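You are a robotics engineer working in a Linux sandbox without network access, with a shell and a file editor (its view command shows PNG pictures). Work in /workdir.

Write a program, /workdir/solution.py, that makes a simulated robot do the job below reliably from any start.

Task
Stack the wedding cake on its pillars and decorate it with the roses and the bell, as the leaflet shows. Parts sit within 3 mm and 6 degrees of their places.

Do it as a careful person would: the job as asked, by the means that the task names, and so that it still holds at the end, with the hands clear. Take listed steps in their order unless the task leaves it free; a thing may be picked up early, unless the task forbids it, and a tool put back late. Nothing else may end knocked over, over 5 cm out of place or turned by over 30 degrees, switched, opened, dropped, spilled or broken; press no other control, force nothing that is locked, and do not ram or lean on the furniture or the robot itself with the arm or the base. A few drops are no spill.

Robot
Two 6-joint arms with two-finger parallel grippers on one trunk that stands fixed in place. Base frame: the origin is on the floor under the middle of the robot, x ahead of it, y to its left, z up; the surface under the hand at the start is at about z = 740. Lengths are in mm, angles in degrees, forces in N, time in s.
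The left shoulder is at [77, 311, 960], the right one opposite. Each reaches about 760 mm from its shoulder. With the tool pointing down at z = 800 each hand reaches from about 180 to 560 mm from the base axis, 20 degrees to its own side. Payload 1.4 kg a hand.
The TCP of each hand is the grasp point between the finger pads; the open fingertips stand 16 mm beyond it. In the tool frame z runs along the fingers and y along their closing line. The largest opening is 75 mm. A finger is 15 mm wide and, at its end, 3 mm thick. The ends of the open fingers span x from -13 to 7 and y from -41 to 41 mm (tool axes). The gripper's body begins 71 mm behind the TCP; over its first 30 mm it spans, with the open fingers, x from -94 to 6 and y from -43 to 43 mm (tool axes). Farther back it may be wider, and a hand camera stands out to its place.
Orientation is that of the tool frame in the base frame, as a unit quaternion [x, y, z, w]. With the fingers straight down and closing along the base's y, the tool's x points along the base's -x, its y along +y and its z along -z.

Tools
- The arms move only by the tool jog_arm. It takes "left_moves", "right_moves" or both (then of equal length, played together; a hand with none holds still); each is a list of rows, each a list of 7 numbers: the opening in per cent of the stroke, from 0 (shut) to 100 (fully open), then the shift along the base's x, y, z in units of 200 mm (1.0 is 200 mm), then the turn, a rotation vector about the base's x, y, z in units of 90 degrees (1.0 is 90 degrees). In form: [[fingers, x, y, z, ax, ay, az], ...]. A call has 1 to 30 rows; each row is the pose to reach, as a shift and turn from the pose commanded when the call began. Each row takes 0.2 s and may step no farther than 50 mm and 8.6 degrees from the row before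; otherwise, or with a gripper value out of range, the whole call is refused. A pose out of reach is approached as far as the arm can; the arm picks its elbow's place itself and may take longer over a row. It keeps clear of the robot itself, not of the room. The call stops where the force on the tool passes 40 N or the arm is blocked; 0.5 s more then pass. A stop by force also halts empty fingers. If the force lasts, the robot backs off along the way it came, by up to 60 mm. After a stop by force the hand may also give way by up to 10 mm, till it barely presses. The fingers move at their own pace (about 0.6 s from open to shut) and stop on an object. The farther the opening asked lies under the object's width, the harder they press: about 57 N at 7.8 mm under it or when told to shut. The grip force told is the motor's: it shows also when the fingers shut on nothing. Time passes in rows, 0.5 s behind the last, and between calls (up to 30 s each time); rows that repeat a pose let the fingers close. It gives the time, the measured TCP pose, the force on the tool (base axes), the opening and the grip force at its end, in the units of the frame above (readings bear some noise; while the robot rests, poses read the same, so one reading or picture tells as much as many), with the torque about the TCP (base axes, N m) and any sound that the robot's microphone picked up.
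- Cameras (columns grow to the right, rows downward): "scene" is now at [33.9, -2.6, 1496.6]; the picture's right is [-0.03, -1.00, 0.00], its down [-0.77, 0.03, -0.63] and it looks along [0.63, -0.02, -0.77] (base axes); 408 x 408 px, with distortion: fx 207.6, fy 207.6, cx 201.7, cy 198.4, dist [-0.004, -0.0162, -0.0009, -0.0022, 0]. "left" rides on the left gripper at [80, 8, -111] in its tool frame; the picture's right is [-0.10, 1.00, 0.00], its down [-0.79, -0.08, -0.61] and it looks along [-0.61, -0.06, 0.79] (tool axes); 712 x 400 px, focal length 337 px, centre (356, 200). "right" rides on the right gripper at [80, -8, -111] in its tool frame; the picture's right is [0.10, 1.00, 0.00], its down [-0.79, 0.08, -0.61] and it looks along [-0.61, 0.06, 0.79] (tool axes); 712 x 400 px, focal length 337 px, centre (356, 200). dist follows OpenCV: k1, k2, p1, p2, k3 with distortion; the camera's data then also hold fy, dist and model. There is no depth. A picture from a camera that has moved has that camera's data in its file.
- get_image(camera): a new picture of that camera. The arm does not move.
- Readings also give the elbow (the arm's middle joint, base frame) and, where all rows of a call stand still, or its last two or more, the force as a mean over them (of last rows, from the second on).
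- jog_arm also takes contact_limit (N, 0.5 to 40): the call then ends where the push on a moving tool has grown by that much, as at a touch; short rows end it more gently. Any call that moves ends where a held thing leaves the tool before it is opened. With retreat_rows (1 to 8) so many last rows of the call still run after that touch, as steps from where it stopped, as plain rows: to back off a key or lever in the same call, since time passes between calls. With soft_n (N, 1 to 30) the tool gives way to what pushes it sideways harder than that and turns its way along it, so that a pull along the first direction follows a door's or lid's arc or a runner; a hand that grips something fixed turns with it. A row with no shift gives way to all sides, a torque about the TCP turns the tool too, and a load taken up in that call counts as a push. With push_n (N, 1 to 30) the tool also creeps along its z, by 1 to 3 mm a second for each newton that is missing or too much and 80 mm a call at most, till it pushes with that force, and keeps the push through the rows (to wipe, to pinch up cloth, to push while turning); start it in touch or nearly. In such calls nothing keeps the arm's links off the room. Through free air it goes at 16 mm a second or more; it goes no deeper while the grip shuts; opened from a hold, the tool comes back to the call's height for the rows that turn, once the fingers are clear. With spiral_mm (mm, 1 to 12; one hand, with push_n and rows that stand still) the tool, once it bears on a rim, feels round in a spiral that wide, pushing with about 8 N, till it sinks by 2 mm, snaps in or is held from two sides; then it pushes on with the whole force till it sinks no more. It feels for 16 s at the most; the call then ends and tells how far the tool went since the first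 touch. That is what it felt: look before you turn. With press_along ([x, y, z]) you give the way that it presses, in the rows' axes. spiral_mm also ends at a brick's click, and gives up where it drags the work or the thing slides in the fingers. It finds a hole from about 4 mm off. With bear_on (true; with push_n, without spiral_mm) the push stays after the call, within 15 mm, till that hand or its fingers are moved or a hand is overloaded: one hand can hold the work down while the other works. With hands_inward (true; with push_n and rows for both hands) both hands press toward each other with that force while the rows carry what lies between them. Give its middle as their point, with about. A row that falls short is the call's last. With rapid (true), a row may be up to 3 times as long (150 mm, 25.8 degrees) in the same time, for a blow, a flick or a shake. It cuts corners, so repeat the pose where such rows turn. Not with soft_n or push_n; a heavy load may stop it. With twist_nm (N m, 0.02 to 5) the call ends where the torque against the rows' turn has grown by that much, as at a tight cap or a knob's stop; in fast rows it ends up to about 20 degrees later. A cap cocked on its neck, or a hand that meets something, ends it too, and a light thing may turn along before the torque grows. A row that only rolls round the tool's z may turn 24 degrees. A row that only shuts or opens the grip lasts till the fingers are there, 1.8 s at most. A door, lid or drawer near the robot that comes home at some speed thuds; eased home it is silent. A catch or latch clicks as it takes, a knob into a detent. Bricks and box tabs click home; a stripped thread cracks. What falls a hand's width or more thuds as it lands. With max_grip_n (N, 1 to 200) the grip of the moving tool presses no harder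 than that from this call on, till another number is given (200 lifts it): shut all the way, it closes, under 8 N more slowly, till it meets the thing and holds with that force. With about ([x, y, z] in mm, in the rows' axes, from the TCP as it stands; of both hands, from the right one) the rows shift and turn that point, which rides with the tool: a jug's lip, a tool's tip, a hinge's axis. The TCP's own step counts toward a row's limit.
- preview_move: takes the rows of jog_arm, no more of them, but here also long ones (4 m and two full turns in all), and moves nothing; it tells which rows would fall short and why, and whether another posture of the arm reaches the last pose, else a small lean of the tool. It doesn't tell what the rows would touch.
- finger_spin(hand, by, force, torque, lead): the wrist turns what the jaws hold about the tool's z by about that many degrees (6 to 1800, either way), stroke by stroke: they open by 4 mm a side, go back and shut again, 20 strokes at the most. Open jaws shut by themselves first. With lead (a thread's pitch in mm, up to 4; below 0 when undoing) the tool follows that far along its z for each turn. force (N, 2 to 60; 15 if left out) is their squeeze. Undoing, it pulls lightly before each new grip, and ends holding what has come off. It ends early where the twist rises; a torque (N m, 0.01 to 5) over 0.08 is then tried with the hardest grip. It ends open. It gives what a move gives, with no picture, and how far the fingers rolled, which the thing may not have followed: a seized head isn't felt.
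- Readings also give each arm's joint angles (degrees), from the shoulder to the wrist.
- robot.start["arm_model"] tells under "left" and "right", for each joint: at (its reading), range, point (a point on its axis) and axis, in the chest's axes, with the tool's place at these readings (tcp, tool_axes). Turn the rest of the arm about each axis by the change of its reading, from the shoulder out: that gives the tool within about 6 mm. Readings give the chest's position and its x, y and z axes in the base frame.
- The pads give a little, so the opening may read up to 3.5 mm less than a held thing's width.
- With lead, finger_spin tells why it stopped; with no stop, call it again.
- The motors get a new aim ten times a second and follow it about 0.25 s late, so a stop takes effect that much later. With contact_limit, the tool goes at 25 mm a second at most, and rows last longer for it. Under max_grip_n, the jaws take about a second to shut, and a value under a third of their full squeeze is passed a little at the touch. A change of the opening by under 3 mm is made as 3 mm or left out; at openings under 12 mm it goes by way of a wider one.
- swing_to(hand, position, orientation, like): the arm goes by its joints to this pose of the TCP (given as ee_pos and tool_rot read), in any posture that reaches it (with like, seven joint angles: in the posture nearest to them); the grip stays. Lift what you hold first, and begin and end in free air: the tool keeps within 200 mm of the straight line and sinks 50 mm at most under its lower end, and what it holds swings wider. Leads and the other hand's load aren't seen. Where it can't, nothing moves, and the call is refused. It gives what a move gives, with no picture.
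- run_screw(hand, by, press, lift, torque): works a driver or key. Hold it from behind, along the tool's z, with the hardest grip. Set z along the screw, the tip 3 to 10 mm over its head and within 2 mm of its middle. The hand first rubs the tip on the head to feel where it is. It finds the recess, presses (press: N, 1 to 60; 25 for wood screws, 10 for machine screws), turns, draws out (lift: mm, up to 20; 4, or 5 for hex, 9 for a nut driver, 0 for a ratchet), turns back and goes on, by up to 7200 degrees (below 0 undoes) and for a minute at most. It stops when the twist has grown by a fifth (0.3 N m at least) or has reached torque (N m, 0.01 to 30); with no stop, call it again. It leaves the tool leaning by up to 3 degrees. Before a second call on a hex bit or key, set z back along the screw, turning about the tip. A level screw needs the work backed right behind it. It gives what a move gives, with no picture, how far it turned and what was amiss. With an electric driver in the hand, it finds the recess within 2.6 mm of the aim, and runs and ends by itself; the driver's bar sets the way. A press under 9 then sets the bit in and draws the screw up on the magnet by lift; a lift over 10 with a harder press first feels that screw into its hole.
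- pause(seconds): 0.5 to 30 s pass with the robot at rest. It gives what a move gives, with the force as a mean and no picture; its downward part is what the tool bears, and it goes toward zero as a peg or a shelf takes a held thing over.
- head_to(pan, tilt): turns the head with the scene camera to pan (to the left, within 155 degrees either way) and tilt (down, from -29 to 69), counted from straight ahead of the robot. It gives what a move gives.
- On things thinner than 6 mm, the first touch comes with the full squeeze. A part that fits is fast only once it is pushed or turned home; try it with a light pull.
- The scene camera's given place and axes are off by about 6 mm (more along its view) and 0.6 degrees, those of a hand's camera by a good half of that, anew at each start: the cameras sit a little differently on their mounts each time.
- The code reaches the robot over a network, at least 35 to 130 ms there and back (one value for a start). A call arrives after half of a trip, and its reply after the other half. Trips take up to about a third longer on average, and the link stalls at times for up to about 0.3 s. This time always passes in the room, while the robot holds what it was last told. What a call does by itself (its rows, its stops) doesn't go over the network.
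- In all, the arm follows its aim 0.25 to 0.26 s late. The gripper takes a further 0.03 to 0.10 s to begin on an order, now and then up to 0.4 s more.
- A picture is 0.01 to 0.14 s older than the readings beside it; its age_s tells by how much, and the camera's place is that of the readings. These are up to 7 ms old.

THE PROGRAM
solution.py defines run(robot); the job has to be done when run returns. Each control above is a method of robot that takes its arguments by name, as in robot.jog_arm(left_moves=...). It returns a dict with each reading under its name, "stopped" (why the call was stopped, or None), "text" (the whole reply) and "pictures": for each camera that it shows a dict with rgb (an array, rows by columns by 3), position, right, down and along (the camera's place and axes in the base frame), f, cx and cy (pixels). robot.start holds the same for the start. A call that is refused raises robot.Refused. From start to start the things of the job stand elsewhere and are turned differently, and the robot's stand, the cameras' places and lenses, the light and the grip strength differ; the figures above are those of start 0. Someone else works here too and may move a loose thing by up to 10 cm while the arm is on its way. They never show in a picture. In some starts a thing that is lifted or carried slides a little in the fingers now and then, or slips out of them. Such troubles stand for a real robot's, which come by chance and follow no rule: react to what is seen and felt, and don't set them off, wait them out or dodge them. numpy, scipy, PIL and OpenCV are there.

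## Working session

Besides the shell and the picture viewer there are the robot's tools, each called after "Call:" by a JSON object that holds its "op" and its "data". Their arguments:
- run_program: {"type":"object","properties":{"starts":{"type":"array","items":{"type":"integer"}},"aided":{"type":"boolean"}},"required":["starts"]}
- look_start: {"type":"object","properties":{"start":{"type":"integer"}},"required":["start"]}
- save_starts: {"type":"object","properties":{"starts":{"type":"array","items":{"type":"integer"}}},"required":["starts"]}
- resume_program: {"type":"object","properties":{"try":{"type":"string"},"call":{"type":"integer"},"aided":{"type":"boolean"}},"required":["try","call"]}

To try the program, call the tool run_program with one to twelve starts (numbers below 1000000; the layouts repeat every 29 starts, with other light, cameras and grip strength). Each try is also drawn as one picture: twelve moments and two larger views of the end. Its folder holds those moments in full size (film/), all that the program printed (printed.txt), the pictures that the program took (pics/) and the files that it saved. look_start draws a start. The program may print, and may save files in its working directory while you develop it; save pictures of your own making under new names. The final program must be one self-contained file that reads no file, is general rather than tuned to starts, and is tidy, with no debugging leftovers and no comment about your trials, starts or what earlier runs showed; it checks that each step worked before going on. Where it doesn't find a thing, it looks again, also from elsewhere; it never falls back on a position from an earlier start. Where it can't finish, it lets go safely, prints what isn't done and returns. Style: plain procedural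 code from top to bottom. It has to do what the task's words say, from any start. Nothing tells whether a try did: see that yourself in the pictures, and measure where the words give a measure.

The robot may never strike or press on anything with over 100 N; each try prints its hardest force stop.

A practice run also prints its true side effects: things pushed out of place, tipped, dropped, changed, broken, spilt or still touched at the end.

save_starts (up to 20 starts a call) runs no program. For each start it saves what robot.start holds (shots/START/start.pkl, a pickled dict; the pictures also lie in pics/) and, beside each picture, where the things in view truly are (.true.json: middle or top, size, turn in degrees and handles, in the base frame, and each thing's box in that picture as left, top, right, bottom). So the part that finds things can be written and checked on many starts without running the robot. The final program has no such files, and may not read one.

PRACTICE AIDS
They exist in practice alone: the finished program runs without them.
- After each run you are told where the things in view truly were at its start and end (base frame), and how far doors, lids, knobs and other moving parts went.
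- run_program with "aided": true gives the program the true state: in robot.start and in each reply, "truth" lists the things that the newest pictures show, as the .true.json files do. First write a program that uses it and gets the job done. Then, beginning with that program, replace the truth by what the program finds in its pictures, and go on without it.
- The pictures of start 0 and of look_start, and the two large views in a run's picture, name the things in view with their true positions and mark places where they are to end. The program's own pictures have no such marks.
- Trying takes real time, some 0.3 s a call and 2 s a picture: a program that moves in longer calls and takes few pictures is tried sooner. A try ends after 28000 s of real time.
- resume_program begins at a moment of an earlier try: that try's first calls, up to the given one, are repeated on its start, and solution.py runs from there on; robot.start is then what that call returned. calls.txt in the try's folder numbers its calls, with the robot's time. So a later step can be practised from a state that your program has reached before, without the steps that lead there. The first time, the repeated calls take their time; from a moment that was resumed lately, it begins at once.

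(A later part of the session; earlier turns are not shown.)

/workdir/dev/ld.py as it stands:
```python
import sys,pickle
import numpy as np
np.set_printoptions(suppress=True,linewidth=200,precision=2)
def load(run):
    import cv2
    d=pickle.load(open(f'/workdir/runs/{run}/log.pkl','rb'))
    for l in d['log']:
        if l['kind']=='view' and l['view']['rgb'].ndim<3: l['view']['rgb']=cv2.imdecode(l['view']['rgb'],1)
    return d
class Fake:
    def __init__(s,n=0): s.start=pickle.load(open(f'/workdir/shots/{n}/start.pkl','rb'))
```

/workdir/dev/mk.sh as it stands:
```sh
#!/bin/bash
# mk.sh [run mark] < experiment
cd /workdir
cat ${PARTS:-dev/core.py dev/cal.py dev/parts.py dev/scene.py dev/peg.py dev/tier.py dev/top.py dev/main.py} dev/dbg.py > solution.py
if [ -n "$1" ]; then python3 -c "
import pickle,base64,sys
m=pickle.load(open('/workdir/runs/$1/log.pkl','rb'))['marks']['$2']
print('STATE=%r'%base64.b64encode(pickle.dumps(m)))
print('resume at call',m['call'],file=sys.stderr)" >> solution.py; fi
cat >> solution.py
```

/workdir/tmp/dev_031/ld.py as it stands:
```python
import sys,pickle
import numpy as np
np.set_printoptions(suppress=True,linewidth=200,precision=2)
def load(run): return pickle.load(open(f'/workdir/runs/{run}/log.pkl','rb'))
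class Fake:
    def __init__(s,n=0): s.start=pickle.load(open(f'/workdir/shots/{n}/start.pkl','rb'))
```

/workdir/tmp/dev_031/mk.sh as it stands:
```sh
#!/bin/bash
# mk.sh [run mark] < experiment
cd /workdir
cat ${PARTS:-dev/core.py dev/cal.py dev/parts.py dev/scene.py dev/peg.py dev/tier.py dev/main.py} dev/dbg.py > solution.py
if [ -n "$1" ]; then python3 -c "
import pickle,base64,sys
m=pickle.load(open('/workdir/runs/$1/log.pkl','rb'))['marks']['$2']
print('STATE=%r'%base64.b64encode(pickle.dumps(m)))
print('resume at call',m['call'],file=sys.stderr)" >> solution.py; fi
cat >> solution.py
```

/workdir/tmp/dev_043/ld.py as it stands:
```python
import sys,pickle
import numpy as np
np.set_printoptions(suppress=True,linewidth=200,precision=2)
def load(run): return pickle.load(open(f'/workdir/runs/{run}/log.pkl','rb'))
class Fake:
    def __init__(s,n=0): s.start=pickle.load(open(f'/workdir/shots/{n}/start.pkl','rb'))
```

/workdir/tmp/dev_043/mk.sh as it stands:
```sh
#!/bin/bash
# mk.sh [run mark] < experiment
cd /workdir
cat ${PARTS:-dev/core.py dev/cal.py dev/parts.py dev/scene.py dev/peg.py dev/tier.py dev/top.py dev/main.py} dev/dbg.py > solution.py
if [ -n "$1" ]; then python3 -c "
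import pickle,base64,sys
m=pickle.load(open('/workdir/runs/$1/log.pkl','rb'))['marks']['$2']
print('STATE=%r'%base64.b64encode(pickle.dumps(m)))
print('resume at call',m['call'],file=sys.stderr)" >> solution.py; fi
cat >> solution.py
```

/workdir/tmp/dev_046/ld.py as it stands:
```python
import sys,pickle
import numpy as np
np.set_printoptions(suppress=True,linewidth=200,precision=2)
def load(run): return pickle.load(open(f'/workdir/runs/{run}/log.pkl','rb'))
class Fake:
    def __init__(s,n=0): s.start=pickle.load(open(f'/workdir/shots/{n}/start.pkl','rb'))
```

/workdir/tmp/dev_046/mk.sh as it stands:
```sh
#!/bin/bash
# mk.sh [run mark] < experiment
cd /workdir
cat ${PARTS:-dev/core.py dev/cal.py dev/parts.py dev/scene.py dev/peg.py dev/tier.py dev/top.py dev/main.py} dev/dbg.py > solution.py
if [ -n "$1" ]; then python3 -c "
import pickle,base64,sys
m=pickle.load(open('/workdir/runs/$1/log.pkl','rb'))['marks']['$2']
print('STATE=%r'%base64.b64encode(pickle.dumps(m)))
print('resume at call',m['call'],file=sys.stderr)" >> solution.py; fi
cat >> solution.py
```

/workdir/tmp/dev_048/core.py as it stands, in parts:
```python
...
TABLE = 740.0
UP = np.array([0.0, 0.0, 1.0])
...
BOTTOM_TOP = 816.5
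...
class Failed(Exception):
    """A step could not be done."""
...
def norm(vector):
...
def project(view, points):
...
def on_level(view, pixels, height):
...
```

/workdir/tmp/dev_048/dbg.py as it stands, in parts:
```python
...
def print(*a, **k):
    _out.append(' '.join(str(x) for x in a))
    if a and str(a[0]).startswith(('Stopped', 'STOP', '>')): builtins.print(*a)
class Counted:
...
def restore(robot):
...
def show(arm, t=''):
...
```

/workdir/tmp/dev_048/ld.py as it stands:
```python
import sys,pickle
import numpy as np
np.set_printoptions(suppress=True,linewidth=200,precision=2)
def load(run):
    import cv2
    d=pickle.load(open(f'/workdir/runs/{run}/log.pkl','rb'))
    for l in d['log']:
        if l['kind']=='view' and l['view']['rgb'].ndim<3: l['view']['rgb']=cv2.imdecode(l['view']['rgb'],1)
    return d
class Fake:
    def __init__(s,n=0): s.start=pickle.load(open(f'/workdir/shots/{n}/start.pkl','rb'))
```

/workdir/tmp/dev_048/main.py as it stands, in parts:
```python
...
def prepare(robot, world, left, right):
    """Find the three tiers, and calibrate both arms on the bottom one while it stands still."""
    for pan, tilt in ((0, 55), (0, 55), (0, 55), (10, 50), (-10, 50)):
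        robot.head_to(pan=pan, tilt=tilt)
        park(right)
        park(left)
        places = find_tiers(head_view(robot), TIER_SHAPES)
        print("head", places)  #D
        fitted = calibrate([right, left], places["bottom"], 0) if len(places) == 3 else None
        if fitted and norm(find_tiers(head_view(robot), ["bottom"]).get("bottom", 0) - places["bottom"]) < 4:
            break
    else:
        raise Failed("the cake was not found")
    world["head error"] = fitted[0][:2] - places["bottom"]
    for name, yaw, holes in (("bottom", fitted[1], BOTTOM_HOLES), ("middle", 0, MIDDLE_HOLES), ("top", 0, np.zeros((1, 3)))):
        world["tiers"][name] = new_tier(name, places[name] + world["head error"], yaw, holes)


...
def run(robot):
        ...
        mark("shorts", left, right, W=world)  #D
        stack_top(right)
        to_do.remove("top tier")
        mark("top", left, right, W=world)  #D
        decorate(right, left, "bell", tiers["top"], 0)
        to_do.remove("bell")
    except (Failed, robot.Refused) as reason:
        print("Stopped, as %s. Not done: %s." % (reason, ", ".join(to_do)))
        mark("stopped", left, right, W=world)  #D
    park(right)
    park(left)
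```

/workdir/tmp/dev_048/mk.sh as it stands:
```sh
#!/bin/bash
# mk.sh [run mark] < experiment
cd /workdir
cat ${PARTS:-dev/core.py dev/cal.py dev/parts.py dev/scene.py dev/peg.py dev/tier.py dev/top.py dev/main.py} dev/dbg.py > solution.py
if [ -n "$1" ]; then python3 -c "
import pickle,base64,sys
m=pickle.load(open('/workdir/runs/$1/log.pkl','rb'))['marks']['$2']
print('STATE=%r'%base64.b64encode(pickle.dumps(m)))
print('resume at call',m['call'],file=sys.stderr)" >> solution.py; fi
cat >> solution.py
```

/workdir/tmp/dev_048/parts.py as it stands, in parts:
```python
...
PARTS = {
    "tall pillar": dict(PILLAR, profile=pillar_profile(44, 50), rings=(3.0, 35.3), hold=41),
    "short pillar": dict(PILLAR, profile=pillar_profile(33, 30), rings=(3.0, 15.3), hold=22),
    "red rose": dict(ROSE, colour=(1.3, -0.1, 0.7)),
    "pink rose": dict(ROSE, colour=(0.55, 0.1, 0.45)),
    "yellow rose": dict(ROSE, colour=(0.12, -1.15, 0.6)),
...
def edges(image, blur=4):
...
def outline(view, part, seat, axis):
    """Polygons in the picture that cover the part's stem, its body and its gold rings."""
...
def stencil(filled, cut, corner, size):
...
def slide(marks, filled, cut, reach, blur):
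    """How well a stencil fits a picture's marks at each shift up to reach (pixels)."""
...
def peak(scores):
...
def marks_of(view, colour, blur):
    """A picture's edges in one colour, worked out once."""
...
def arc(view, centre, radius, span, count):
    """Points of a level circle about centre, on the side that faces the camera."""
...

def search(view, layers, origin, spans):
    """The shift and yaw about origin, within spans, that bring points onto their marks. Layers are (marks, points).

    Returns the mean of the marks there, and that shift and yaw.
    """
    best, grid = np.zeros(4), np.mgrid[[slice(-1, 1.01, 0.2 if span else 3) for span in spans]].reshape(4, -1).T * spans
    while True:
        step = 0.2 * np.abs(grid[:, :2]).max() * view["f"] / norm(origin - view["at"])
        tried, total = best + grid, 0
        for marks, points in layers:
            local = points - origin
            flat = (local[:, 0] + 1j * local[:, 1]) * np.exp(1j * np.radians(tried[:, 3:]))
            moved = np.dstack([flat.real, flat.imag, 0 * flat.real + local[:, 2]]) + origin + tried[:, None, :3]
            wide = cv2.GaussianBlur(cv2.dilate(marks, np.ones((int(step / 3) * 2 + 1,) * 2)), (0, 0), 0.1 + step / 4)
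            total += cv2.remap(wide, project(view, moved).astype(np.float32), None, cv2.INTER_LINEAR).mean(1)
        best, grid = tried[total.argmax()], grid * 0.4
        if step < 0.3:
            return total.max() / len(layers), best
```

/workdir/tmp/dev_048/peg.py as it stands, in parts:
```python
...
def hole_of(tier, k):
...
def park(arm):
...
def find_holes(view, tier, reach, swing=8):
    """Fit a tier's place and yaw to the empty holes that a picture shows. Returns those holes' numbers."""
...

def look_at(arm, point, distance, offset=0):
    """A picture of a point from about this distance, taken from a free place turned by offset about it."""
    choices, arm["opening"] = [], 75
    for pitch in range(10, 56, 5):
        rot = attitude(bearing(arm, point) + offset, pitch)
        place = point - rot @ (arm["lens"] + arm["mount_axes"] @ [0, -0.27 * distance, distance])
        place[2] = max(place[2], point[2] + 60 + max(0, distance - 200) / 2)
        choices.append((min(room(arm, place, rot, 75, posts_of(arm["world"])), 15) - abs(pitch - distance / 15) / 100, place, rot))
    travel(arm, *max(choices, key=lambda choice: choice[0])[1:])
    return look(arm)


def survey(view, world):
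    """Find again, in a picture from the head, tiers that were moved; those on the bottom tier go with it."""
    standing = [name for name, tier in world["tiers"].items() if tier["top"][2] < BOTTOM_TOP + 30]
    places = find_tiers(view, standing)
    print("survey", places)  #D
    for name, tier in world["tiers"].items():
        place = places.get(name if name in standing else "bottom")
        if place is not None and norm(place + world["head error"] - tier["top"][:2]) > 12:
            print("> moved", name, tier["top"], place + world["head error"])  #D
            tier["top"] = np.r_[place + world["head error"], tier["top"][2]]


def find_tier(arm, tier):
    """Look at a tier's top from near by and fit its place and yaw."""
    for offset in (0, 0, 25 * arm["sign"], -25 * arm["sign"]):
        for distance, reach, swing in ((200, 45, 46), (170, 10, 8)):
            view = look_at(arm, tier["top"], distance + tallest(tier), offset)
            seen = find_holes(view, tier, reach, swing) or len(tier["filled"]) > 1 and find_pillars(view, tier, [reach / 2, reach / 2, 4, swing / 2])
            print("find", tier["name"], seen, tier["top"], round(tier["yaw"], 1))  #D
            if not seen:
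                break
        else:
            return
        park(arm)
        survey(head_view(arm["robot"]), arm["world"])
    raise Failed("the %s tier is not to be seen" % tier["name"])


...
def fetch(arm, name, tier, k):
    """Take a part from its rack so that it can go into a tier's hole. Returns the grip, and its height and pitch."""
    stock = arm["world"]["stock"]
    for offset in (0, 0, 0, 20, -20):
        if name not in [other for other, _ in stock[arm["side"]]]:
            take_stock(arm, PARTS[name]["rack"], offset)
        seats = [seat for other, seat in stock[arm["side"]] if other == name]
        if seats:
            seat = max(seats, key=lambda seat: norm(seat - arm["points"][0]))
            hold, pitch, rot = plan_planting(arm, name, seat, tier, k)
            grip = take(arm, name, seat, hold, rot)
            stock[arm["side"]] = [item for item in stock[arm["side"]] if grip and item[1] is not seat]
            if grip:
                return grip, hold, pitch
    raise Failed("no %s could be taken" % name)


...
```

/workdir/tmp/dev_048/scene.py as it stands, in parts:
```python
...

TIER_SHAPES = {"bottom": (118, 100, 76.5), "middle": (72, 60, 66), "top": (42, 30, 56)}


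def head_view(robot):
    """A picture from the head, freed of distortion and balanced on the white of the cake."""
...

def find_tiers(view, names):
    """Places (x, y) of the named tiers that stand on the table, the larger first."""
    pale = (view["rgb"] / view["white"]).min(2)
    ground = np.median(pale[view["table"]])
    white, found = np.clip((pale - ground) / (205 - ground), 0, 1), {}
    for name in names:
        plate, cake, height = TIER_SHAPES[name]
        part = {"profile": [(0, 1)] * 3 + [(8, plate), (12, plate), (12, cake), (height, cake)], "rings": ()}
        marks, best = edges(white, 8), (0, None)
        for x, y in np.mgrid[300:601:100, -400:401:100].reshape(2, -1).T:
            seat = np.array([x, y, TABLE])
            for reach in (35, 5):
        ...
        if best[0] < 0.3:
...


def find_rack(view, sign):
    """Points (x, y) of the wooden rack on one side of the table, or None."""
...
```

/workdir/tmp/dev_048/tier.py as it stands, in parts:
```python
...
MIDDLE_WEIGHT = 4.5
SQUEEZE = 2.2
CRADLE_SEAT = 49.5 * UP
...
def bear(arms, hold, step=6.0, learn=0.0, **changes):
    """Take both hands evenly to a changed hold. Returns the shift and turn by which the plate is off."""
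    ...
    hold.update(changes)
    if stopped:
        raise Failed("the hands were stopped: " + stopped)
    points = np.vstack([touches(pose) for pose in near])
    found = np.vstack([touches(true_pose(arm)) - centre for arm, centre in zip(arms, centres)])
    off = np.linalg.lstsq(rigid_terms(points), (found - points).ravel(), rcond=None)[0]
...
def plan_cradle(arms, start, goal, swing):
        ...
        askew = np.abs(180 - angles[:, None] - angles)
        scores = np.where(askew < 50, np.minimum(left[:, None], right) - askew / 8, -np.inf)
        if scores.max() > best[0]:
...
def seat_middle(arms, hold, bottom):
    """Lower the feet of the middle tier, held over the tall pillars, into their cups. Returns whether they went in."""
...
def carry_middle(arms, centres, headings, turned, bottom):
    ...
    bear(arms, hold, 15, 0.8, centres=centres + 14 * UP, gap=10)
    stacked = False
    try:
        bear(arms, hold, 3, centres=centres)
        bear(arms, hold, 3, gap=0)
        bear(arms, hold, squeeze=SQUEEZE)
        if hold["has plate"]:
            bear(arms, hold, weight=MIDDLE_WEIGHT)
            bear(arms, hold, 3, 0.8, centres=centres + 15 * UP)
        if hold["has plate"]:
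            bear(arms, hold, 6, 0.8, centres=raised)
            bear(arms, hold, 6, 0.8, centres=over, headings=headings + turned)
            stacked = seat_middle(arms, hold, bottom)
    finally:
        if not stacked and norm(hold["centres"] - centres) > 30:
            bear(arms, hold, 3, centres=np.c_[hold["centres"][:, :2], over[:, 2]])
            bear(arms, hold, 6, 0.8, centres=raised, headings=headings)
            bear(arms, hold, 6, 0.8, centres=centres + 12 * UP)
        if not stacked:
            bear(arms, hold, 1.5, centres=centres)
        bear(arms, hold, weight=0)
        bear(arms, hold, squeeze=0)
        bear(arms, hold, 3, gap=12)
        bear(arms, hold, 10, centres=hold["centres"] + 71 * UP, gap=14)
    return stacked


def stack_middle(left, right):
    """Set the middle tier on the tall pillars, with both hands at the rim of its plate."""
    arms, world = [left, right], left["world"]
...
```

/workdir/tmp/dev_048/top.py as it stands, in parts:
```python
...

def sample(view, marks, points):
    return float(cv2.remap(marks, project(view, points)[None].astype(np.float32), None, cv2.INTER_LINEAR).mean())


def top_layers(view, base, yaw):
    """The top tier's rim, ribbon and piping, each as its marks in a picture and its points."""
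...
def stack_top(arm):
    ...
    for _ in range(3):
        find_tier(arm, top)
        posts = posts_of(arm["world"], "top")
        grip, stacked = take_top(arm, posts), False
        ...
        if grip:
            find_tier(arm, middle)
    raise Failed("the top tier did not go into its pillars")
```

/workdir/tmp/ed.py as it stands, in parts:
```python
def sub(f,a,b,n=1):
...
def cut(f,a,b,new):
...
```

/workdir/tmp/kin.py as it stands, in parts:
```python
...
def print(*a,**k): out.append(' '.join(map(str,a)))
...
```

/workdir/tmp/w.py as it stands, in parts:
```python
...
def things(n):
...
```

```bash
cd /workdir; python3 - <<'E'
exec(open('/workdir/tmp/w.py').read())
np.set_printoptions(suppress=True,precision=1,linewidth=200)
for n in range(20):
    T=things(n); N={t['name']:t for t in T}
    print(n, *[(k, np.round(N[k+' tier']['centre'][:2]), round(N[k+' tier']['yaw'])) for k in ('bottom','middle','top')])
E
cat tmp/kin.py
```

```text
0 ('bottom', array([407., -27.]), -91) ('middle', array([357., 212.]), -93) ('top', array([ 365., -219.]), -110)
1 ('bottom', array([429., -33.]), -94) ('middle', array([351., 221.]), -116) ('top', array([ 338., -293.]), -72)
2 ('bottom', array([386., -53.]), -96) ('middle', array([417., 221.]), -66) ('top', array([ 300., -270.]), -53)
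3 ('bottom', array([409., -49.]), -83) ('middle', array([334., 208.]), -83) ('top', array([ 331., -278.]), -78)
4 ('bottom', array([469., -54.]), -102) ('middle', array([364., 216.]), -78) ('top', array([ 339., -287.]), -91)
5 ('bottom', array([386., -51.]), -79) ('middle', array([430., 194.]), -81) ('top', array([ 307., -264.]), -79)
6 ('bottom', array([387., -44.]), -98) ('middle', array([428., 225.]), -65) ('top', array([ 348., -274.]), -73)
7 ('bottom', array([416., -47.]), -84) ('middle', array([335., 222.]), -100) ('top', array([ 339., -253.]), -117)
8 ('bottom', array([432., -62.]), -93) ('middle', array([344., 213.]), -120) ('top', array([ 322., -265.]), -113)
9 ('bottom', array([393., -56.]), -100) ('middle', array([347., 203.]), -85) ('top', array([ 353., -261.]), -86)
10 ('bottom', array([463., -36.]), -88) ('middle', array([338., 216.]), -103) ('top', array([ 387., -247.]), -92)
11 ('bottom', array([467., -54.]), -90) ('middle', array([308., 188.]), -101) ('top', array([ 296., -276.]), -91)
12 ('bottom', array([430., -57.]), -84) ('middle', array([365., 235.]), -77) ('top', array([ 296., -253.]), -89)
13 ('bottom', array([471., -42.]), -93) ('middle', array([331., 224.]), -94) ('top', array([ 381., -277.]), -88)
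14 ('bottom', array([453., -48.]), -92) ('middle', array([325., 207.]), -88) ('top', array([ 311., -254.]), -76)
15 ('bottom', array([431., -65.]), -85) ('middle', array([402., 202.]), -84) ('top', array([ 308., -282.]), -108)
16 ('bottom', array([446., -67.]), -94) ('middle', array([320., 223.]), -102) ('top', array([ 317., -266.]), -105)
17 ('bottom', array([471., -52.]), -103) ('middle', array([398., 191.]), -91) ('top', array([ 313., -268.]), -93)
18 ('bottom', array([394., -63.]), -91) ('middle', array([342., 216.]), -57) ('top', array([ 340., -280.]), -106)
19 ('bottom', array([390., -66.]), -95) ('middle', array([392., 200.]), -95) ('top', array([ 304., -280.]), -65)
# kinematic dry run of the whole program on saved layouts, with the pictures replaced by the truth
exec(open('/workdir/tmp/w.py').read())
import builtins, traceback
np.set_printoptions(suppress=True,precision=1,linewidth=200)
out=[]
def print(*a,**k): out.append(' '.join(map(str,a)))
def mark(*a,**k): pass
STIFFNESS=STIFFNESS*1e4
class Kin:
    class Refused(Exception): pass
    def __init__(s): s.start=Fake(0).start; s.state={k:v for k,v in s.start.items()}; s.arms={}; s.worst=(99,); s.rows=0
    def head_to(s,**k): pass
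    def jog_arm(s,**k):
        for side in('left','right'):
            rows=k.get(side+'_moves')
            if not rows: continue
            a=s.arms[side]; p0,r0=a['aim']; q=a['q']; last=(p0,r0); s.rows+=len(rows)
            for r in rows:
                p=p0+200*np.array(r[1:4]); R_=turn(np.array(r[4:])*np.pi/2)@r0
                if norm(p-last[0])>50 or np.degrees(norm(turn_of(R_@last[1].T)))>8.6: raise s.Refused('step')
                last=(p,R_)
                if True:
                    q2=solve(a,p,R_,q,margin=0)
                    if q2 is None: out.append('SHORT %s %s'%(p,sys._getframe(4).f_code.co_name))
                    else: q=q2
                    fn=[sys._getframe(i).f_code.co_name for i in range(2,6)]
                    if 'travel' in fn[:2]:
                        c=clearance(a,q,a['opening'],posts_of(a['world']))
                        if c<s.worst[0]: s.worst=(round(c,1),fn,p)
            p,R_=chain(a,q)[:2]
            s.state[side+'_ee_pos']=p; s.state[side+'_tool_rot']=Rotation.from_matrix(R_).as_quat()
            s.state[side+'_joint angles']=np.insert(np.degrees(q),2,0); s.state[side+'_width']=max(a['opening'],s.width)
        s.state['stopped']=None
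        return s.state
_to=to_reading
def to_reading(arm,*a,**k):
    g=_to(arm,*a,**k)
    if g is None and sys._getframe(1).f_code.co_name in('travel','guided'): out.append('SHORT q %s heading %.0f pitch %.0f %s'%(np.degrees(arm['q']),np.degrees(np.arctan2(-a[1][0,1],a[1][1,1])),np.degrees(np.arccos(-a[1][2,2])),[sys._getframe(i).f_code.co_name for i in range(1,4)]))
    return g
def look(arm):
    return placed(arm,{'read':arm['read'],'terms':error_terms(arm,arm['q']),'f':337,'middle':np.array([356,200]),'tipfit':0},arm['errors'])
def head_view(robot): return None
def survey(*a): pass
def find_holes(view,tier,reach,swing=8):
    px=project(view,[hole_of(tier,k) for k in range(len(tier['holes']))])
    seen=[k for k in range(len(px)) if k not in tier['filled'] and 9<px[k,1]<391 and 12<px[k,0]<700]
    f=sys._getframe(1)
    if f.f_code.co_name=='plant' and f.f_locals['k'] not in seen: out.append('UNSEEN %s %s %s'%(f.f_locals['k'],f.f_locals['attempt'],px[f.f_locals['k']]))
    return seen if len(seen)>=(1 if reach<25 else min(3,len(px))) else []
def find_pillars(*a): return True
def find_standing(view,part,seat,reach): K.width=part['width']-1; return 0.6,seat+(RS.uniform(-4,4,3)*[1,1,0] if reach>10 else 0)
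def find_held(view,part,grip,doubt):
    sw=turn(np.radians(RS.uniform(-1.5,1.5,3)*[1,1,0])); return 0.5,(sw@grip[0]+RS.uniform(-1,1,3),sw@grip[1])
def find_top(view,base,yaw=None):
    return 0.5,base,((TR['tiers']['top']['yaw']+22.5)%45-22.5 if yaw is None else yaw)
def foot_score(view,base,yaw): return -abs((yaw-TR['tiers']['top']['yaw']+45)%90-45)
_take_top=take_top
def take_top(*a): K.width=56; return _take_top(*a)
def take_stock(arm,level,offset):
    park(arm); W=arm['world']; side=arm['side']; W['racks'][side]=TR['racks'][side]
    look_at(arm,np.mean([s for _,s in TR['stock'][side]],0),270,offset); W['stock'][side]=list(TR['stock'][side])
def prepare(robot,world,left,right):
    K.arms={'left':left,'right':right}; world['head error']=np.zeros(2)
    for a in(left,right): a['errors'][:6]=RS.randn(6)*[0.6,0.5,0.3,1.8,1.8,1.8]; park(a)
    world['tiers'].update(copy.deepcopy(TR['tiers']))
_plan=plan_cradle
for arg in sys.argv[1:]:
    n,seed=map(int,arg.split(':')); RS=np.random.RandomState(seed*100+n); out.clear(); t0=time.time()
    TR=world_of(n)
    if seed:
        for t in TR['tiers'].values(): t['top'][:2]+=RS.uniform(-10,10,2); t['yaw']+=RS.uniform(-5,5) if t['name']=='bottom' else RS.uniform(-45,45)
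        for side in TR['stock']:
            d=np.r_[RS.uniform(-10,10,2),0]; TR['stock'][side]=[(a,b+d) for a,b in TR['stock'][side]]; TR['racks'][side]=[(*(np.array(p[:2])+d[:2]),*p[2:]) for p in TR['racks'][side]]
        st=TR['stock']['right']; idx=[i for i,(a,b) in enumerate(st) if a!='bell']
        for i,a in zip(idx,RS.permutation(ROSE_ORDER)): st[i]=(a,st[i][1])
    K=Kin(); K.width=0; K.goal={}
    try: run(K)
    except Exception: out.append('Stopped '+traceback.format_exc()[-400:])
    plans=[o.split() for o in out if o.startswith('plan')]
    builtins.print(arg,' '.join('%s/%s'%(p[p.index('room')+1],p[p.index('pitch')+1]) for p in plans),'|',K.worst[0],K.worst[1][2:],round(time.time()-t0),K.rows)
    for o in out:
        if o.startswith(('Stopped','SHORT','UNSEEN','cradle')): builtins.print('    ',o.replace('np.float64',''))
    sys.stdout.flush()
```

```bash
cd /workdir; dev/mk.sh 048_start37 roses <<'E'
def carry_middle(arms, centres, headings, turned, bottom):
    robot=arms[0]['robot']
    hold = {"centres": centres + 130 * UP, "headings": headings, "gap": 12, "squeeze": 0, "weight": 0, "bias": np.zeros(6)}
    bear(arms, hold, 15, 0.8, centres=centres + 14 * UP, gap=10)
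    bear(arms, hold, 3, centres=centres)
    bear(arms, hold, 3, gap=0)
    bear(arms, hold, squeeze=1.7)
    bear(arms, hold, weight=MIDDLE_WEIGHT)
    bear(arms, hold, 3, 0.8, centres=centres + 15 * UP)
    T(robot)
    for s in (1.5,1.3,1.1,0.9,0.7,0.5):
        print('squeeze',s)
        bear(arms, hold, squeeze=s)
        bear(arms, hold, 3, 0.8, centres=centres + 22 * UP)
        bear(arms, hold, 3, 0.8, centres=centres + 12 * UP)
        robot.pause(seconds=5)
        T(robot)
        if not hold['has plate']: break
    bear(arms, hold, 1.5, centres=centres)
    bear(arms, hold, weight=0)
    bear(arms, hold, squeeze=0)
    bear(arms, hold, 3, gap=12)
    bear(arms, hold, 10, centres=hold["centres"] + 71 * UP, gap=14)
    raise SystemError
def experiment(robot):
    L,R,S=restore(robot); W=S['W']
    try: stack_middle(L,R)
    except SystemError: pass
E
grep -h "rings" runs/04[678]_*/dbg.txt | awk '{print}' | python3 -c "
import sys,re,numpy as np
rows=[[float(x) for x in re.findall(r'-?\d+\.\d*',l)] for l in sys.stdin]
a=np.array(rows); print(len(a)); i=np.argsort(-np.abs(a[:,1:3]).max(1)); print(a[i[:12]]); print(np.sort(a[:,0])[:12])"
```

```text
55
[[ 0.075  7.97  16.92   0.33  -0.61 ]
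 [ 0.104  3.61   1.19   2.34   0.64 ]
 [ 0.07   0.58  -3.42   0.08  -0.45 ]
 [ 0.069 -0.81   3.4   -2.87   0.15 ]
 [ 0.104  1.06   3.07   0.1    0.1  ]
 [ 0.093  1.5   -3.07   0.17  -1.49 ]
 [ 0.079 -0.38   2.98  -0.26   0.1  ]
 [ 0.104 -1.11   2.98  -2.59   0.1  ]
 [ 0.125 -0.42   2.82  -2.6    0.28 ]
 [ 0.091  0.15   2.78  -0.18  -0.1  ]
 [ 0.07  -1.11   2.73   0.39  -0.64 ]
 [ 0.124 -1.11   2.73   0.87  -0.1  ]]
[0.046 0.051 0.053 0.059 0.06  0.062 0.063 0.063 0.063 0.064 0.069 0.07 ]resume at call 290
```

Call:
{"op": "resume_program", "data": {"try": "048_start37", "call": 290, "aided": true}}

```text
start 37: the program ran to its end; ended at 674 s after 55 calls; force stops 0; side effects: none; picture: runs/049_start37/film.png
truly, at the start (base frame, mm): bottom tier middle [432.0, -62.0, 778.0], turned -93.0 degrees; middle tier middle [344.0, 213.0, 773.0], turned -120.0 degrees; top tier middle [322.0, -265.0, 768.0], turned -113.0 degrees; bell topper middle [446.0, -430.0, 778.0], turned -108.0 degrees; tall pillar middle [538.0, 286.0, 793.0], turned -81.0 degrees; short pillar middle [484.0, 278.0, 788.0], turned -81.0 degrees; tall pillar middle [545.0, 234.0, 793.0], turned -81.0 degrees; short pillar middle [492.0, 226.0, 788.0], turned -81.0 degrees; tall pillar middle [553.0, 183.0, 793.0], turned -81.0 degrees; short pillar middle [500.0, 175.0, 788.0], turned -81.0 degrees; tall pillar middle [561.0, 132.0, 793.0], turned -81.0 degrees; short pillar middle [508.0, 123.0, 788.0], turned -81.0 degrees; rose pick middle [539.0, -334.0, 770.0], turned -108.0 degrees; rose pick middle [464.0, -373.0, 770.0], turned -108.0 degrees; rose pick middle [500.0, -258.0, 770.0], turned -108.0 degrees; rose pick middle [521.0, -391.0, 770.0], turned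 -108.0 degrees
truly, at the end (base frame, mm): bottom tier middle [432.0, -62.0, 778.0], turned -93.0 degrees; middle tier middle [347.0, 214.0, 773.0], turned -123.0 degrees; top tier middle [322.0, -265.0, 768.0], turned -113.0 degrees; tall pillar middle [400.0, -29.0, 820.0], turned -125.0 degrees; short pillar middle [484.0, 278.0, 788.0], turned -81.0 degrees; tall pillar middle [397.0, -93.0, 820.0], turned -98.0 degrees; short pillar middle [492.0, 226.0, 788.0], turned -81.0 degrees; tall pillar middle [465.0, -31.0, 820.0], turned -78.0 degrees; short pillar middle [500.0, 175.0, 788.0], turned -81.0 degrees; tall pillar middle [462.0, -96.0, 820.0], turned -76.0 degrees; short pillar middle [508.0, 124.0, 788.0], turned -81.0 degrees; rose pick middle [421.0, 18.0, 817.0], turned -62.0 degrees; rose pick middle [376.0, -119.0, 817.0], turned -54.0 degrees; rose pick middle [354.0, -80.0, 817.0], turned -108.0 degrees; rose pick middle [356.0, -37.0, 817.0], turned -66.0 degrees; rose pick middle [381.0, 0.0, 817.0], turned -42.0 degrees
```

```bash
cd /workdir; cut -c1-200 runs/049_start37/dbg.txt
```

```text
TEXT 291 
find middle [0, 1, 2, 3] [364.07 198.51 804.35] -33.6
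find middle [0, 1, 2, 3] [364.75 198.09 803.61] -33.7
find middle [0, 1, 2, 3] [363.84 201.1  806.57] -33.8
find middle [0, 1, 2, 3] [363.61 200.88 807.34] -33.9
cradle (np.float64(8.0), array([-90.,  74.]), np.float64(28.030003288399897), np.float64(10.0))
hover True [array([362.43, 197.75, 804.55]), array([364.3 , 200.66, 808.9 ])]
  bear [ 0.5  2.9 -2.7] [-0.9  0.2  0.8] gap 9.1 lag [3, 5]
  bear [-0.   0.9 -0.6] [ 0.5 -0.   0. ] gap 9.4 lag [3, 4]
  bear [ 0.8 -1.  -0.8] [ 0.5 -0.1  0.4] gap 2.2 lag [3, 3]
  bear [0.8 0.2 0.1] [ 0.3 -0.2 -0.5] gap 0.8 lag [14, 25]
  bear [2.4 0.9 0.9] [ 0.7 -0.6 -0.9] gap 0.3 lag [17, 45]
  bear [4.4 0.8 0.6] [ 0.8 -0.9 -1.5] gap 0.1 lag [17, 45]
      TRUE ([349.0, 214.0, 789.0], -124.0, 1)
squeeze 1.5
  bear [-0.6 -0.4  0.3] [-0.6  0.3  0.1] gap -0.2 lag [15, 42]
  bear [0.4 0.  0.1] [-0.   0.2  0.3] gap -0.2 lag [16, 42]
  bear [-0.9 -0.3 -0.6] [ 0.1 -0.   0.5] gap 0.0 lag [16, 34]
      TRUE ([344.0, 214.0, 785.0], -122.0, 1)
squeeze 1.3
  bear [1.2 0.4 1. ] [-0.4  0.1  0.2] gap 0.1 lag [13, 39]
  bear [1.  0.2 0.4] [ 0.3  0.1 -0.1] gap 0.1 lag [14, 40]
  bear [-2.  -0.1  0.6] [-0.3  0.2 -0. ] gap -0.1 lag [14, 31]
      TRUE ([343.0, 214.0, 786.0], -122.0, 1)
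squeeze 1.1
  bear [-0.4  0.2 -0.7] [-0.3  0.1  0.2] gap 0.5 lag [13, 29]
  bear [1.3 0.9 0.1] [ 0.4 -0.4 -0.2] gap 0.2 lag [13, 37]
  bear [-1.3  0.1  0.2] [-1.5  0.4  0. ] gap -0.0 lag [13, 27]
      TRUE ([344.0, 215.0, 786.0], -122.0, 2)
squeeze 0.9
  bear [ 0.8  0.4 -0.2] [0.1 0.1 0.4] gap 0.9 lag [13, 25]
  bear [1.1 0.4 0.1] [ 0.9 -0.   0.6] gap 0.7 lag [12, 34]
  bear [-0.8 -1.3 -0.6] [-1.2  0.1  0.4] gap 0.6 lag [12, 26]
      TRUE ([344.0, 213.0, 785.0], -122.0, 1)
squeeze 0.7
  bear [-0.3  0.3 -0.2] [-0.2  0.2 -0.1] gap 0.9 lag [11, 23]
  bear [ 0.6  0.2 -0.2] [ 1.2 -0.2 -0.3] gap 0.8 lag [10, 33]
  bear [ 0.3 -0.3  0.6] [-1.2  0.2  0. ] gap 0.7 lag [11, 22]
      TRUE ([345.0, 214.0, 785.0], -122.0, 1)
squeeze 0.5
  bear [-0.7 -0.1 -1.3] [ 0.1 -0.1  0.1] gap 1.1 lag [10, 22]
  bear [-0.   0.1 -0.2] [ 1.7 -0.3 -0.1] gap 0.8 lag [9, 30]
  bear [-1.  -0.4 -1. ] [-0.5  0.3  0.5] gap 0.4 lag [8, 22]
      TRUE ([349.0, 211.0, 781.0], -122.0, 16)
  bear [2.3 1.7 4.6] [-0.7 -0.3 -0.7] gap -0.0 lag [10, 17]
  bear [2.5 1.7 2.9] [-1.6 -0.3 -0.6] gap 0.4 lag [8, 3]
  bear [ 1.2 -0.8  0.3] [-0.3 -0.3 -0.8] gap 2.7 lag [9, 6]
  bear [-0.2  0.2 -0.6] [0.  0.3 0.9] gap 10.3 lag [2, 3]
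  bear [-0.1 -1.4 -0.6] [0.2 0.2 0.1] gap 12.5 lag [4, 5]
```

```bash
cd /workdir; python3 - <<'E'
exec(open('/workdir/tmp/ed.py').read())
sub('tier.py','SQUEEZE = 2.2','SQUEEZE = 1.3')
sub('tier.py','''    if stopped:
        raise Failed("the hands were stopped: " + stopped)
''','''    if stopped:
        hold.update(squeeze=0, weight=0)
        raise Failed("the hands were stopped: " + stopped)
''')
cut('tier.py','''    stacked = False
    try:
        bear(arms, hold, 3, centres=centres)''','def stack_middle','''    stacked = False
    try:
        bear(arms, hold, 3, centres=centres)
        bear(arms, hold, 3, gap=0)
        bear(arms, hold, squeeze=SQUEEZE)
        if hold["has plate"]:
            bear(arms, hold, weight=MIDDLE_WEIGHT)
            bear(arms, hold, 3, 0.8, centres=centres + 15 * UP)
        if hold["has plate"]:
            bear(arms, hold, 6, 0.8, centres=raised)
            bear(arms, hold, 6, 0.8, centres=over, headings=headings + turned)
            stacked = seat_middle(arms, hold, bottom)
    except Failed as reason:
        print("The middle tier is set down again, as %s." % reason)
    if hold["weight"] and not stacked:
        if norm(hold["centres"] - centres) > 30:
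            bear(arms, hold, 3, centres=np.c_[hold["centres"][:, :2], over[:, 2]])
            bear(arms, hold, 6, 0.8, centres=raised, headings=headings)
            bear(arms, hold, 6, 0.8, centres=centres + 12 * UP)
        bear(arms, hold, 1.5, centres=centres)
    bear(arms, hold, weight=0)
    bear(arms, hold, squeeze=0)
    bear(arms, hold, 3, gap=12)
    bear(arms, hold, 10, centres=hold["centres"] + 71 * UP, gap=14)
    return stacked


''')
sub('tier.py','''np.minimum(left[:, None], right) - askew / 8, -np.inf)''','''np.minimum(left[:, None], right) - askew / 8 - 6 * (abs(turned) > 45), -np.inf)''')
cut('scene.py','def find_tiers','def find_rack','''def tier_profile(name, rise):
    plate, cake, height = TIER_SHAPES[name]
    return [(rise + 8, plate), (rise + 12, plate), (rise + 12, cake), (rise + height, cake)]


def find_tiers(view, stacks):
    """Places (x, y) of stacks of tiers on the table, by the name of the lowest tier. The larger stacks are to be given first."""
    pale = (view["rgb"] / view["white"]).min(2)
    ground = np.median(pale[view["table"]])
    white, found = np.clip((pale - ground) / (205 - ground), 0, 1), {}
    for stack in stacks:
        part = {"profile": sum(map(tier_profile, stack, STACK_RISES), [(0, 1)] * 3), "rings": ()}
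        marks, best = edges(white, 8), (0, None)
        for x, y in np.mgrid[300:601:100, -400:401:100].reshape(2, -1).T:
            seat = np.array([x, y, TABLE])
            for reach in (35, 5):
                score, step = peak(slide(marks, outline(view, part, seat, UP)["body"], [], reach, 8))
                seat = on_level(view, project(view, seat + 25 * UP) + step, TABLE + 25) - 25 * UP
            if score > best[0] and 220 < seat[0] < 640:
                best = (score, seat)
        print("  tiers", stack, best)  #D
        if best[0] < 0.3:
            continue
        found[stack[0]] = best[1][:2]
        white *= 1 - cv2.dilate(stencil(outline(view, part, best[1], UP)["body"], [], np.zeros(2), (800, 800)), np.ones((5, 5)))
    return found


''')
sub('scene.py','''"top": (42, 30, 56)}
''','''"top": (42, 30, 56)}
STACK_RISES = (0, 114.5, 198.5)
''')
cut('peg.py','def survey','def find_tier(','''def survey(view, world):
    """Find again, in a picture from the head, tiers that were moved; those on the bottom tier go with it."""
    loose = [name for name in ("middle", "top") if world["tiers"][name]["top"][2] < BOTTOM_TOP + 30]
    stacks = [[name for name in TIER_SHAPES if name not in loose]] + [[name] for name in loose]
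    places = find_tiers(view, stacks)
    print("survey", places)  #D
    for name, tier in world["tiers"].items():
        place = places.get(name if name in loose else "bottom")
        if place is not None and norm(place + world["head error"] - tier["top"][:2]) > 15:
            print("> moved", name, tier["top"], place + world["head error"])  #D
            tier["top"] = np.r_[place + world["head error"], tier["top"][2]]


''')
sub('main.py','places = find_tiers(head_view(robot), TIER_SHAPES)','places = find_tiers(head_view(robot), [["bottom"], ["middle"], ["top"]])')
sub('main.py','find_tiers(head_view(robot), ["bottom"])','find_tiers(head_view(robot), [["bottom"]])')
E
ls runs/048_start34/pics | grep scene; ls runs/048_start38/pics | grep scene;  cat runs/048_start34/pics/465_scene.json; cat dev/ld.py; grep -n "head\|survey" runs/048_start38/dbg.txt runs/048_start34/dbg.txt | cut -c1-200
```

```text
000_scene.json
000_scene.png
005_scene.json
005_scene.png
037_scene.json
037_scene.png
040_scene.json
040_scene.png
161_scene.json
161_scene.png
465_scene.json
465_scene.png
497_scene.json
497_scene.png
501_scene.json
501_scene.png
507_scene.json
507_scene.png
511_scene.json
511_scene.png
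000_scene.json
000_scene.png
005_scene.json
005_scene.png
036_scene.json
036_scene.png
039_scene.json
039_scene.png
167_scene.json
167_scene.png
{"position": [29.5, 0.1, 1490.8], "right": [0.001, -1.0, 0.0], "down": [-0.819, -0.0008, -0.5738], "along": [0.5738, 0.0005, -0.819], "f": 217.3, "cx": 201.7, "cy": 198.4, "fy": 217.3, "dist": [-0.004, -0.0162, -0.0009, -0.0022, 0], "model": "radial", "age_s": 0.031}import sys,pickle
import numpy as np
np.set_printoptions(suppress=True,linewidth=200,precision=2)
def load(run):
    import cv2
    d=pickle.load(open(f'/workdir/runs/{run}/log.pkl','rb'))
    for l in d['log']:
        if l['kind']=='view' and l['view']['rgb'].ndim<3: l['view']['rgb']=cv2.imdecode(l['view']['rgb'],1)
    return d
class Fake:
    def __init__(s,n=0): s.start=pickle.load(open(f'/workdir/shots/{n}/start.pkl','rb'))
runs/048_start38/dbg.txt:2:head {'bottom': array([396.6 , -62.02]), 'middle': array([352.33, 199.92]), 'top': array([ 357.55, -270.17])}
runs/048_start38/dbg.txt:7:survey {'bottom': array([396.23, -61.82]), 'middle': array([352.33, 199.92]), 'top': array([ 357.55, -270.17])}
runs/048_start38/dbg.txt:56:survey {'bottom': array([396.6 , -62.02]), 'middle': array([352.33, 199.92]), 'top': array([ 357.55, -270.17])}
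runs/048_start34/dbg.txt:2:head {'bottom': array([385.9 , -47.77]), 'middle': array([432.66, 197.2 ]), 'top': array([ 307.  , -260.01])}
runs/048_start34/dbg.txt:7:survey {'bottom': array([385.64, -47.53]), 'middle': array([432.66, 197.2 ]), 'top': array([ 307.  , -259.57])}
runs/048_start34/dbg.txt:54:survey {'bottom': array([385.23, -47.32]), 'middle': array([433.03, 197.59]), 'top': array([ 307.  , -260.01])}
runs/048_start34/dbg.txt:186:survey {'bottom': array([421.12, -55.71]), 'top': array([ 311.05, -347.73])}
runs/048_start34/dbg.txt:201:survey {'bottom': array([386.5 , -47.82])}
runs/048_start34/dbg.txt:206:survey {'bottom': array([386.5 , -47.82])}
runs/048_start34/dbg.txt:209:survey {'bottom': array([386.5 , -47.82])}
runs/048_start34/dbg.txt:212:survey {'bottom': array([386.5 , -47.82])}
```

```bash
cd /workdir; cat > tmp/h1.py <<'E'
exec(open('/workdir/tmp/w.py').read())
np.set_printoptions(suppress=True,precision=1,linewidth=200)
def mark(*a,**k): pass
class H:
    def __init__(s,p): s.p=p
    def get_image(s,camera):
        d=json.load(open(s.p+'.json')); d['rgb']=cv2.imread(s.p+'.png')[...,::-1].copy(); return {'pictures':{'scene':d}}
if __name__=='__main__':
    for n,st in ((465,[['bottom','middle'],['top']]),(497,[['bottom','middle','top']]),(497,[['bottom','middle'],['top']]),(507,[['bottom','middle','top']]),(161,[['bottom'],['middle'],['top']])):
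        v=head_view(H('runs/048_start34/pics/%03d_scene'%n)); t=time.time(); print(n,find_tiers(v,st),time.time()-t)
    cv2.imwrite('tmp/m.png',np.hstack([cv2.resize(cv2.imread('runs/048_start34/pics/%03d_scene.png'%n),None,fx=2,fy=2,interpolation=cv2.INTER_CUBIC) for n in (465,497)]))
E
python3 tmp/h1.py
```

```text
  tiers ['bottom', 'middle'] (0.6467188596725464, array([387.3, -47.8, 740. ]))
  tiers ['top'] (0.7959275245666504, array([ 311. , -347.7,  740. ]))
465 {'bottom': array([387.3, -47.8]), 'top': array([ 311. , -347.7])} 0.36620402336120605
  tiers ['bottom', 'middle', 'top'] (0.5640735030174255, array([387. , -47.8, 740. ]))
497 {'bottom': array([387. , -47.8])} 0.2454361915588379
  tiers ['bottom', 'middle'] (0.561267077922821, array([386.5, -47.8, 740. ]))
  tiers ['top'] (0.6135199666023254, array([616.3, -54.4, 740. ]))
497 {'bottom': array([386.5, -47.8]), 'top': array([616.3, -54.4])} 0.344008207321167
  tiers ['bottom', 'middle', 'top'] (0.5622764825820923, array([387. , -47.8, 740. ]))
507 {'bottom': array([387. , -47.8])} 0.24632787704467773
  tiers ['bottom'] (0.6632726788520813, array([385.2, -47.3, 740. ]))
  tiers ['middle'] (0.7816333770751953, array([433. , 197.6, 740. ]))
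  tiers ['top'] (0.7911959886550903, array([ 307., -260.,  740.]))
161 {'bottom': array([385.2, -47.3]), 'middle': array([433. , 197.6]), 'top': array([ 307., -260.])} 0.4520392417907715
```

View /workdir/tmp/m.png

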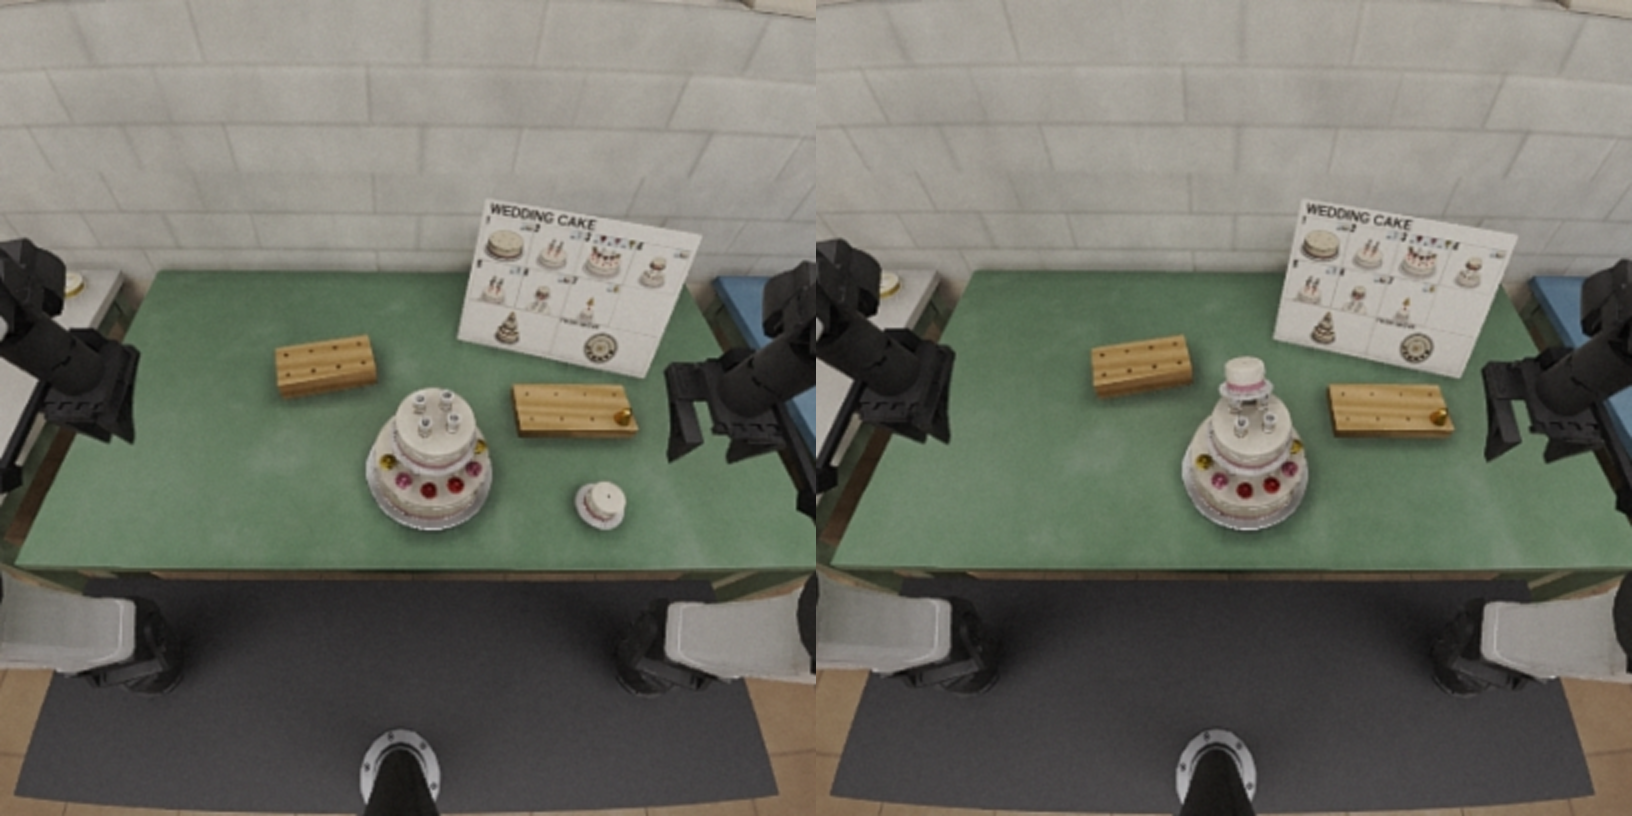

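```bash
cd /workdir; python3 - <<'E'
exec(open('/workdir/tmp/ed.py').read())
cut('peg.py','def find_pillars','def look_at','''def pillar_rings(view, tier):
    """For each pillar on a tier, points on the near side of its gold rings."""
    return [np.vstack([arc(view, hole_of(tier, k) + height * UP, 9.9, 80, 9) for height in PARTS[name]["rings"]])
            for k, name in tier["filled"].items() if PARTS[name]["rings"]]


def find_pillars(view, tier, spans, least=0.04, hidden=3):
    """Fit a tier's place and yaw, within spans, to its pillars, of which so many may be hidden. Returns whether they show."""
    marks = np.minimum(marks_of(view, "gold", 2), 0.2)
    score, change = search(view, [(marks, np.vstack(pillar_rings(view, tier)))], tier["top"], spans)
    fitted = dict(tier, top=tier["top"] + change[:3], yaw=tier["yaw"] + change[3])
    missing = sum(sample(view, marks, points) < least for points in pillar_rings(view, fitted))
    print("  rings %.3f" % score, change, [round(sample(view, marks, points), 3) for points in pillar_rings(view, fitted)])  #D
    if score < least or missing > hidden or np.abs(change[:2]).max() > spans[0]:
        return False
    tier.update(fitted)
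    return True


''')
sub('peg.py','''            seen = find_holes(view, tier, reach, swing) or len(tier["filled"]) > 1 and find_pillars(view, tier, [reach / 2, reach / 2, 4, swing / 2])
''','''            seen = find_holes(view, tier, reach, swing)
            if not seen and len(tier["filled"]) > 1:
                seen = find_pillars(view, tier, [reach / 2, reach / 2, 4, swing / 2], hidden=len(tier["filled"]) // 4)
''')
cut('top.py','def sample','def top_layers','')
sub('parts.py','def search(view','''def sample(view, marks, points):
    return float(cv2.remap(marks, project(view, points)[None].astype(np.float32), None, cv2.INTER_LINEAR).mean())


def search(view''')
sub('top.py','''        find_tier(arm, top)
        posts =''','''        find_tier(arm, middle)
        find_tier(arm, top)
        posts =''')
sub('top.py','''        if grip:
            find_tier(arm, middle)
''','')
sub('main.py','''    park(right)
    park(left)
''' if False else '''        mark("stopped", left, right, W=world)  #D
    park(right)
    park(left)''','''        mark("stopped", left, right, W=world)  #D
    for arm in (right, left):
        try:
            park(arm)
        except (Failed, robot.Refused) as reason:
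            print("The %s hand was not withdrawn, as %s." % (arm["side"], reason))''')
sub('dbg.py',"('Stopped', 'STOP', '>')","('Stopped', 'STOP', '>', 'The ')")
E
tail -c 300 dev/main.py; echo; timeout 560 python3 tmp/kin.py 5:0 8:0 13:0 17:0 6:0 2>&1 | cut -c1-250
```

```text
as %s. Not done: %s." % (reason, ", ".join(to_do)))
        mark("stopped", left, right, W=world)  #D
    for arm in (right, left):
        try:
            park(arm)
        except (Failed, robot.Refused) as reason:
            print("The %s hand was not withdrawn, as %s." % (arm["side"], reason))

5:0 2.5/45 2.5/39 2.5/33 2.5/30 2.5/6 2.5/6 2.5/6 2.5/6 2.5/6 2.5/6 2.5/33 2.5/27 2.5/24 2.5/21 | 12.8 ['plant', 'decorate'] 80 2677
     cradle ((1.902308250547506), array([-90.,  42.]), (2.0), (7.902308250547506))
     Stopped Traceback (most recent call last):
  File "/workdir/tmp/kin.py", line 77, in <module>
    try: run(K)
         ~~~^^^
  File "<string>", line 57, in run
  File "<string>", line 108, in stack_top
  File "<string>", line 159, in find_tier
TypeError: find_pillars() got an unexpected keyword argument 'hidden'

8:0 2.5/33 2.5/27 2.5/27 2.5/18 2.5/12 1.8/6 2.5/6 2.5/6 2.5/6 2.5/6 2.5/39 2.5/33 2.5/33 2.5/27 | 12.1 ['plant', 'decorate'] 120 2581
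     cradle ((7.5), array([-82.,  78.]), (27.0), (10.0))
     Stopped Traceback (most recent call last):
  File "/workdir/tmp/kin.py", line 77, in <module>
    try: run(K)
         ~~~^^^
  File "<string>", line 57, in run
  File "<string>", line 108, in stack_top
  File "<string>", line 159, in find_tier
TypeError: find_pillars() got an unexpected keyword argument 'hidden'

13:0 2.5/36 2.5/30 2.5/30 2.5/21 2.5/21 2.5/30 2.5/6 2.5/6 2.5/6 2.5/6 2.5/42 2.5/36 2.5/36 2.5/30 | 13.6 ['plant', 'decorate'] 113 2841
     cradle ((9.0), array([-82.,  90.]), (1.0), (10.0))
     Stopped Traceback (most recent call last):
  File "/workdir/tmp/kin.py", line 77, in <module>
    try: run(K)
         ~~~^^^
  File "<string>", line 57, in run
  File "<string>", line 108, in stack_top
  File "<string>", line 159, in find_tier
TypeError: find_pillars() got an unexpected keyword argument 'hidden'

17:0 2.5/36 2.5/33 2.5/33 2.5/33 2.5/24 2.2/18 2.5/6 2.5/6 2.5/6 2.5/6 2.5/42 2.5/39 2.5/36 2.5/33 | 14.9 ['plant', 'decorate'] 124 2666
     cradle ((7.0), array([-86.,  70.]), (-12.0), (10.0))
     Stopped Traceback (most recent call last):
  File "/workdir/tmp/kin.py", line 77, in <module>
    try: run(K)
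         ~~~^^^
  File "<string>", line 57, in run
  File "<string>", line 108, in stack_top
  File "<string>", line 159, in find_tier
TypeError: find_pillars() got an unexpected keyword argument 'hidden'

6:0 0.9/57 2.5/39 2.5/33 2.5/27 2.5/12 2.5/6 2.5/6 2.5/6 2.5/6 2.5/6 2.5/39 2.5/30 2.5/24 2.5/21 | 12.5 ['plant', 'decorate'] 102 2630
     cradle ((-1.8774585780882944), array([-86.,  50.]), (57.0), (9.622541421911706))
     Stopped Traceback (most recent call last):
  File "/workdir/tmp/kin.py", line 77, in <module>
    try: run(K)
         ~~~^^^
  File "<string>", line 57, in run
  File "<string>", line 108, in stack_top
  File "<string>", line 159, in find_tier
TypeError: find_pillars() got an unexpected keyword argument 'hidden'
```

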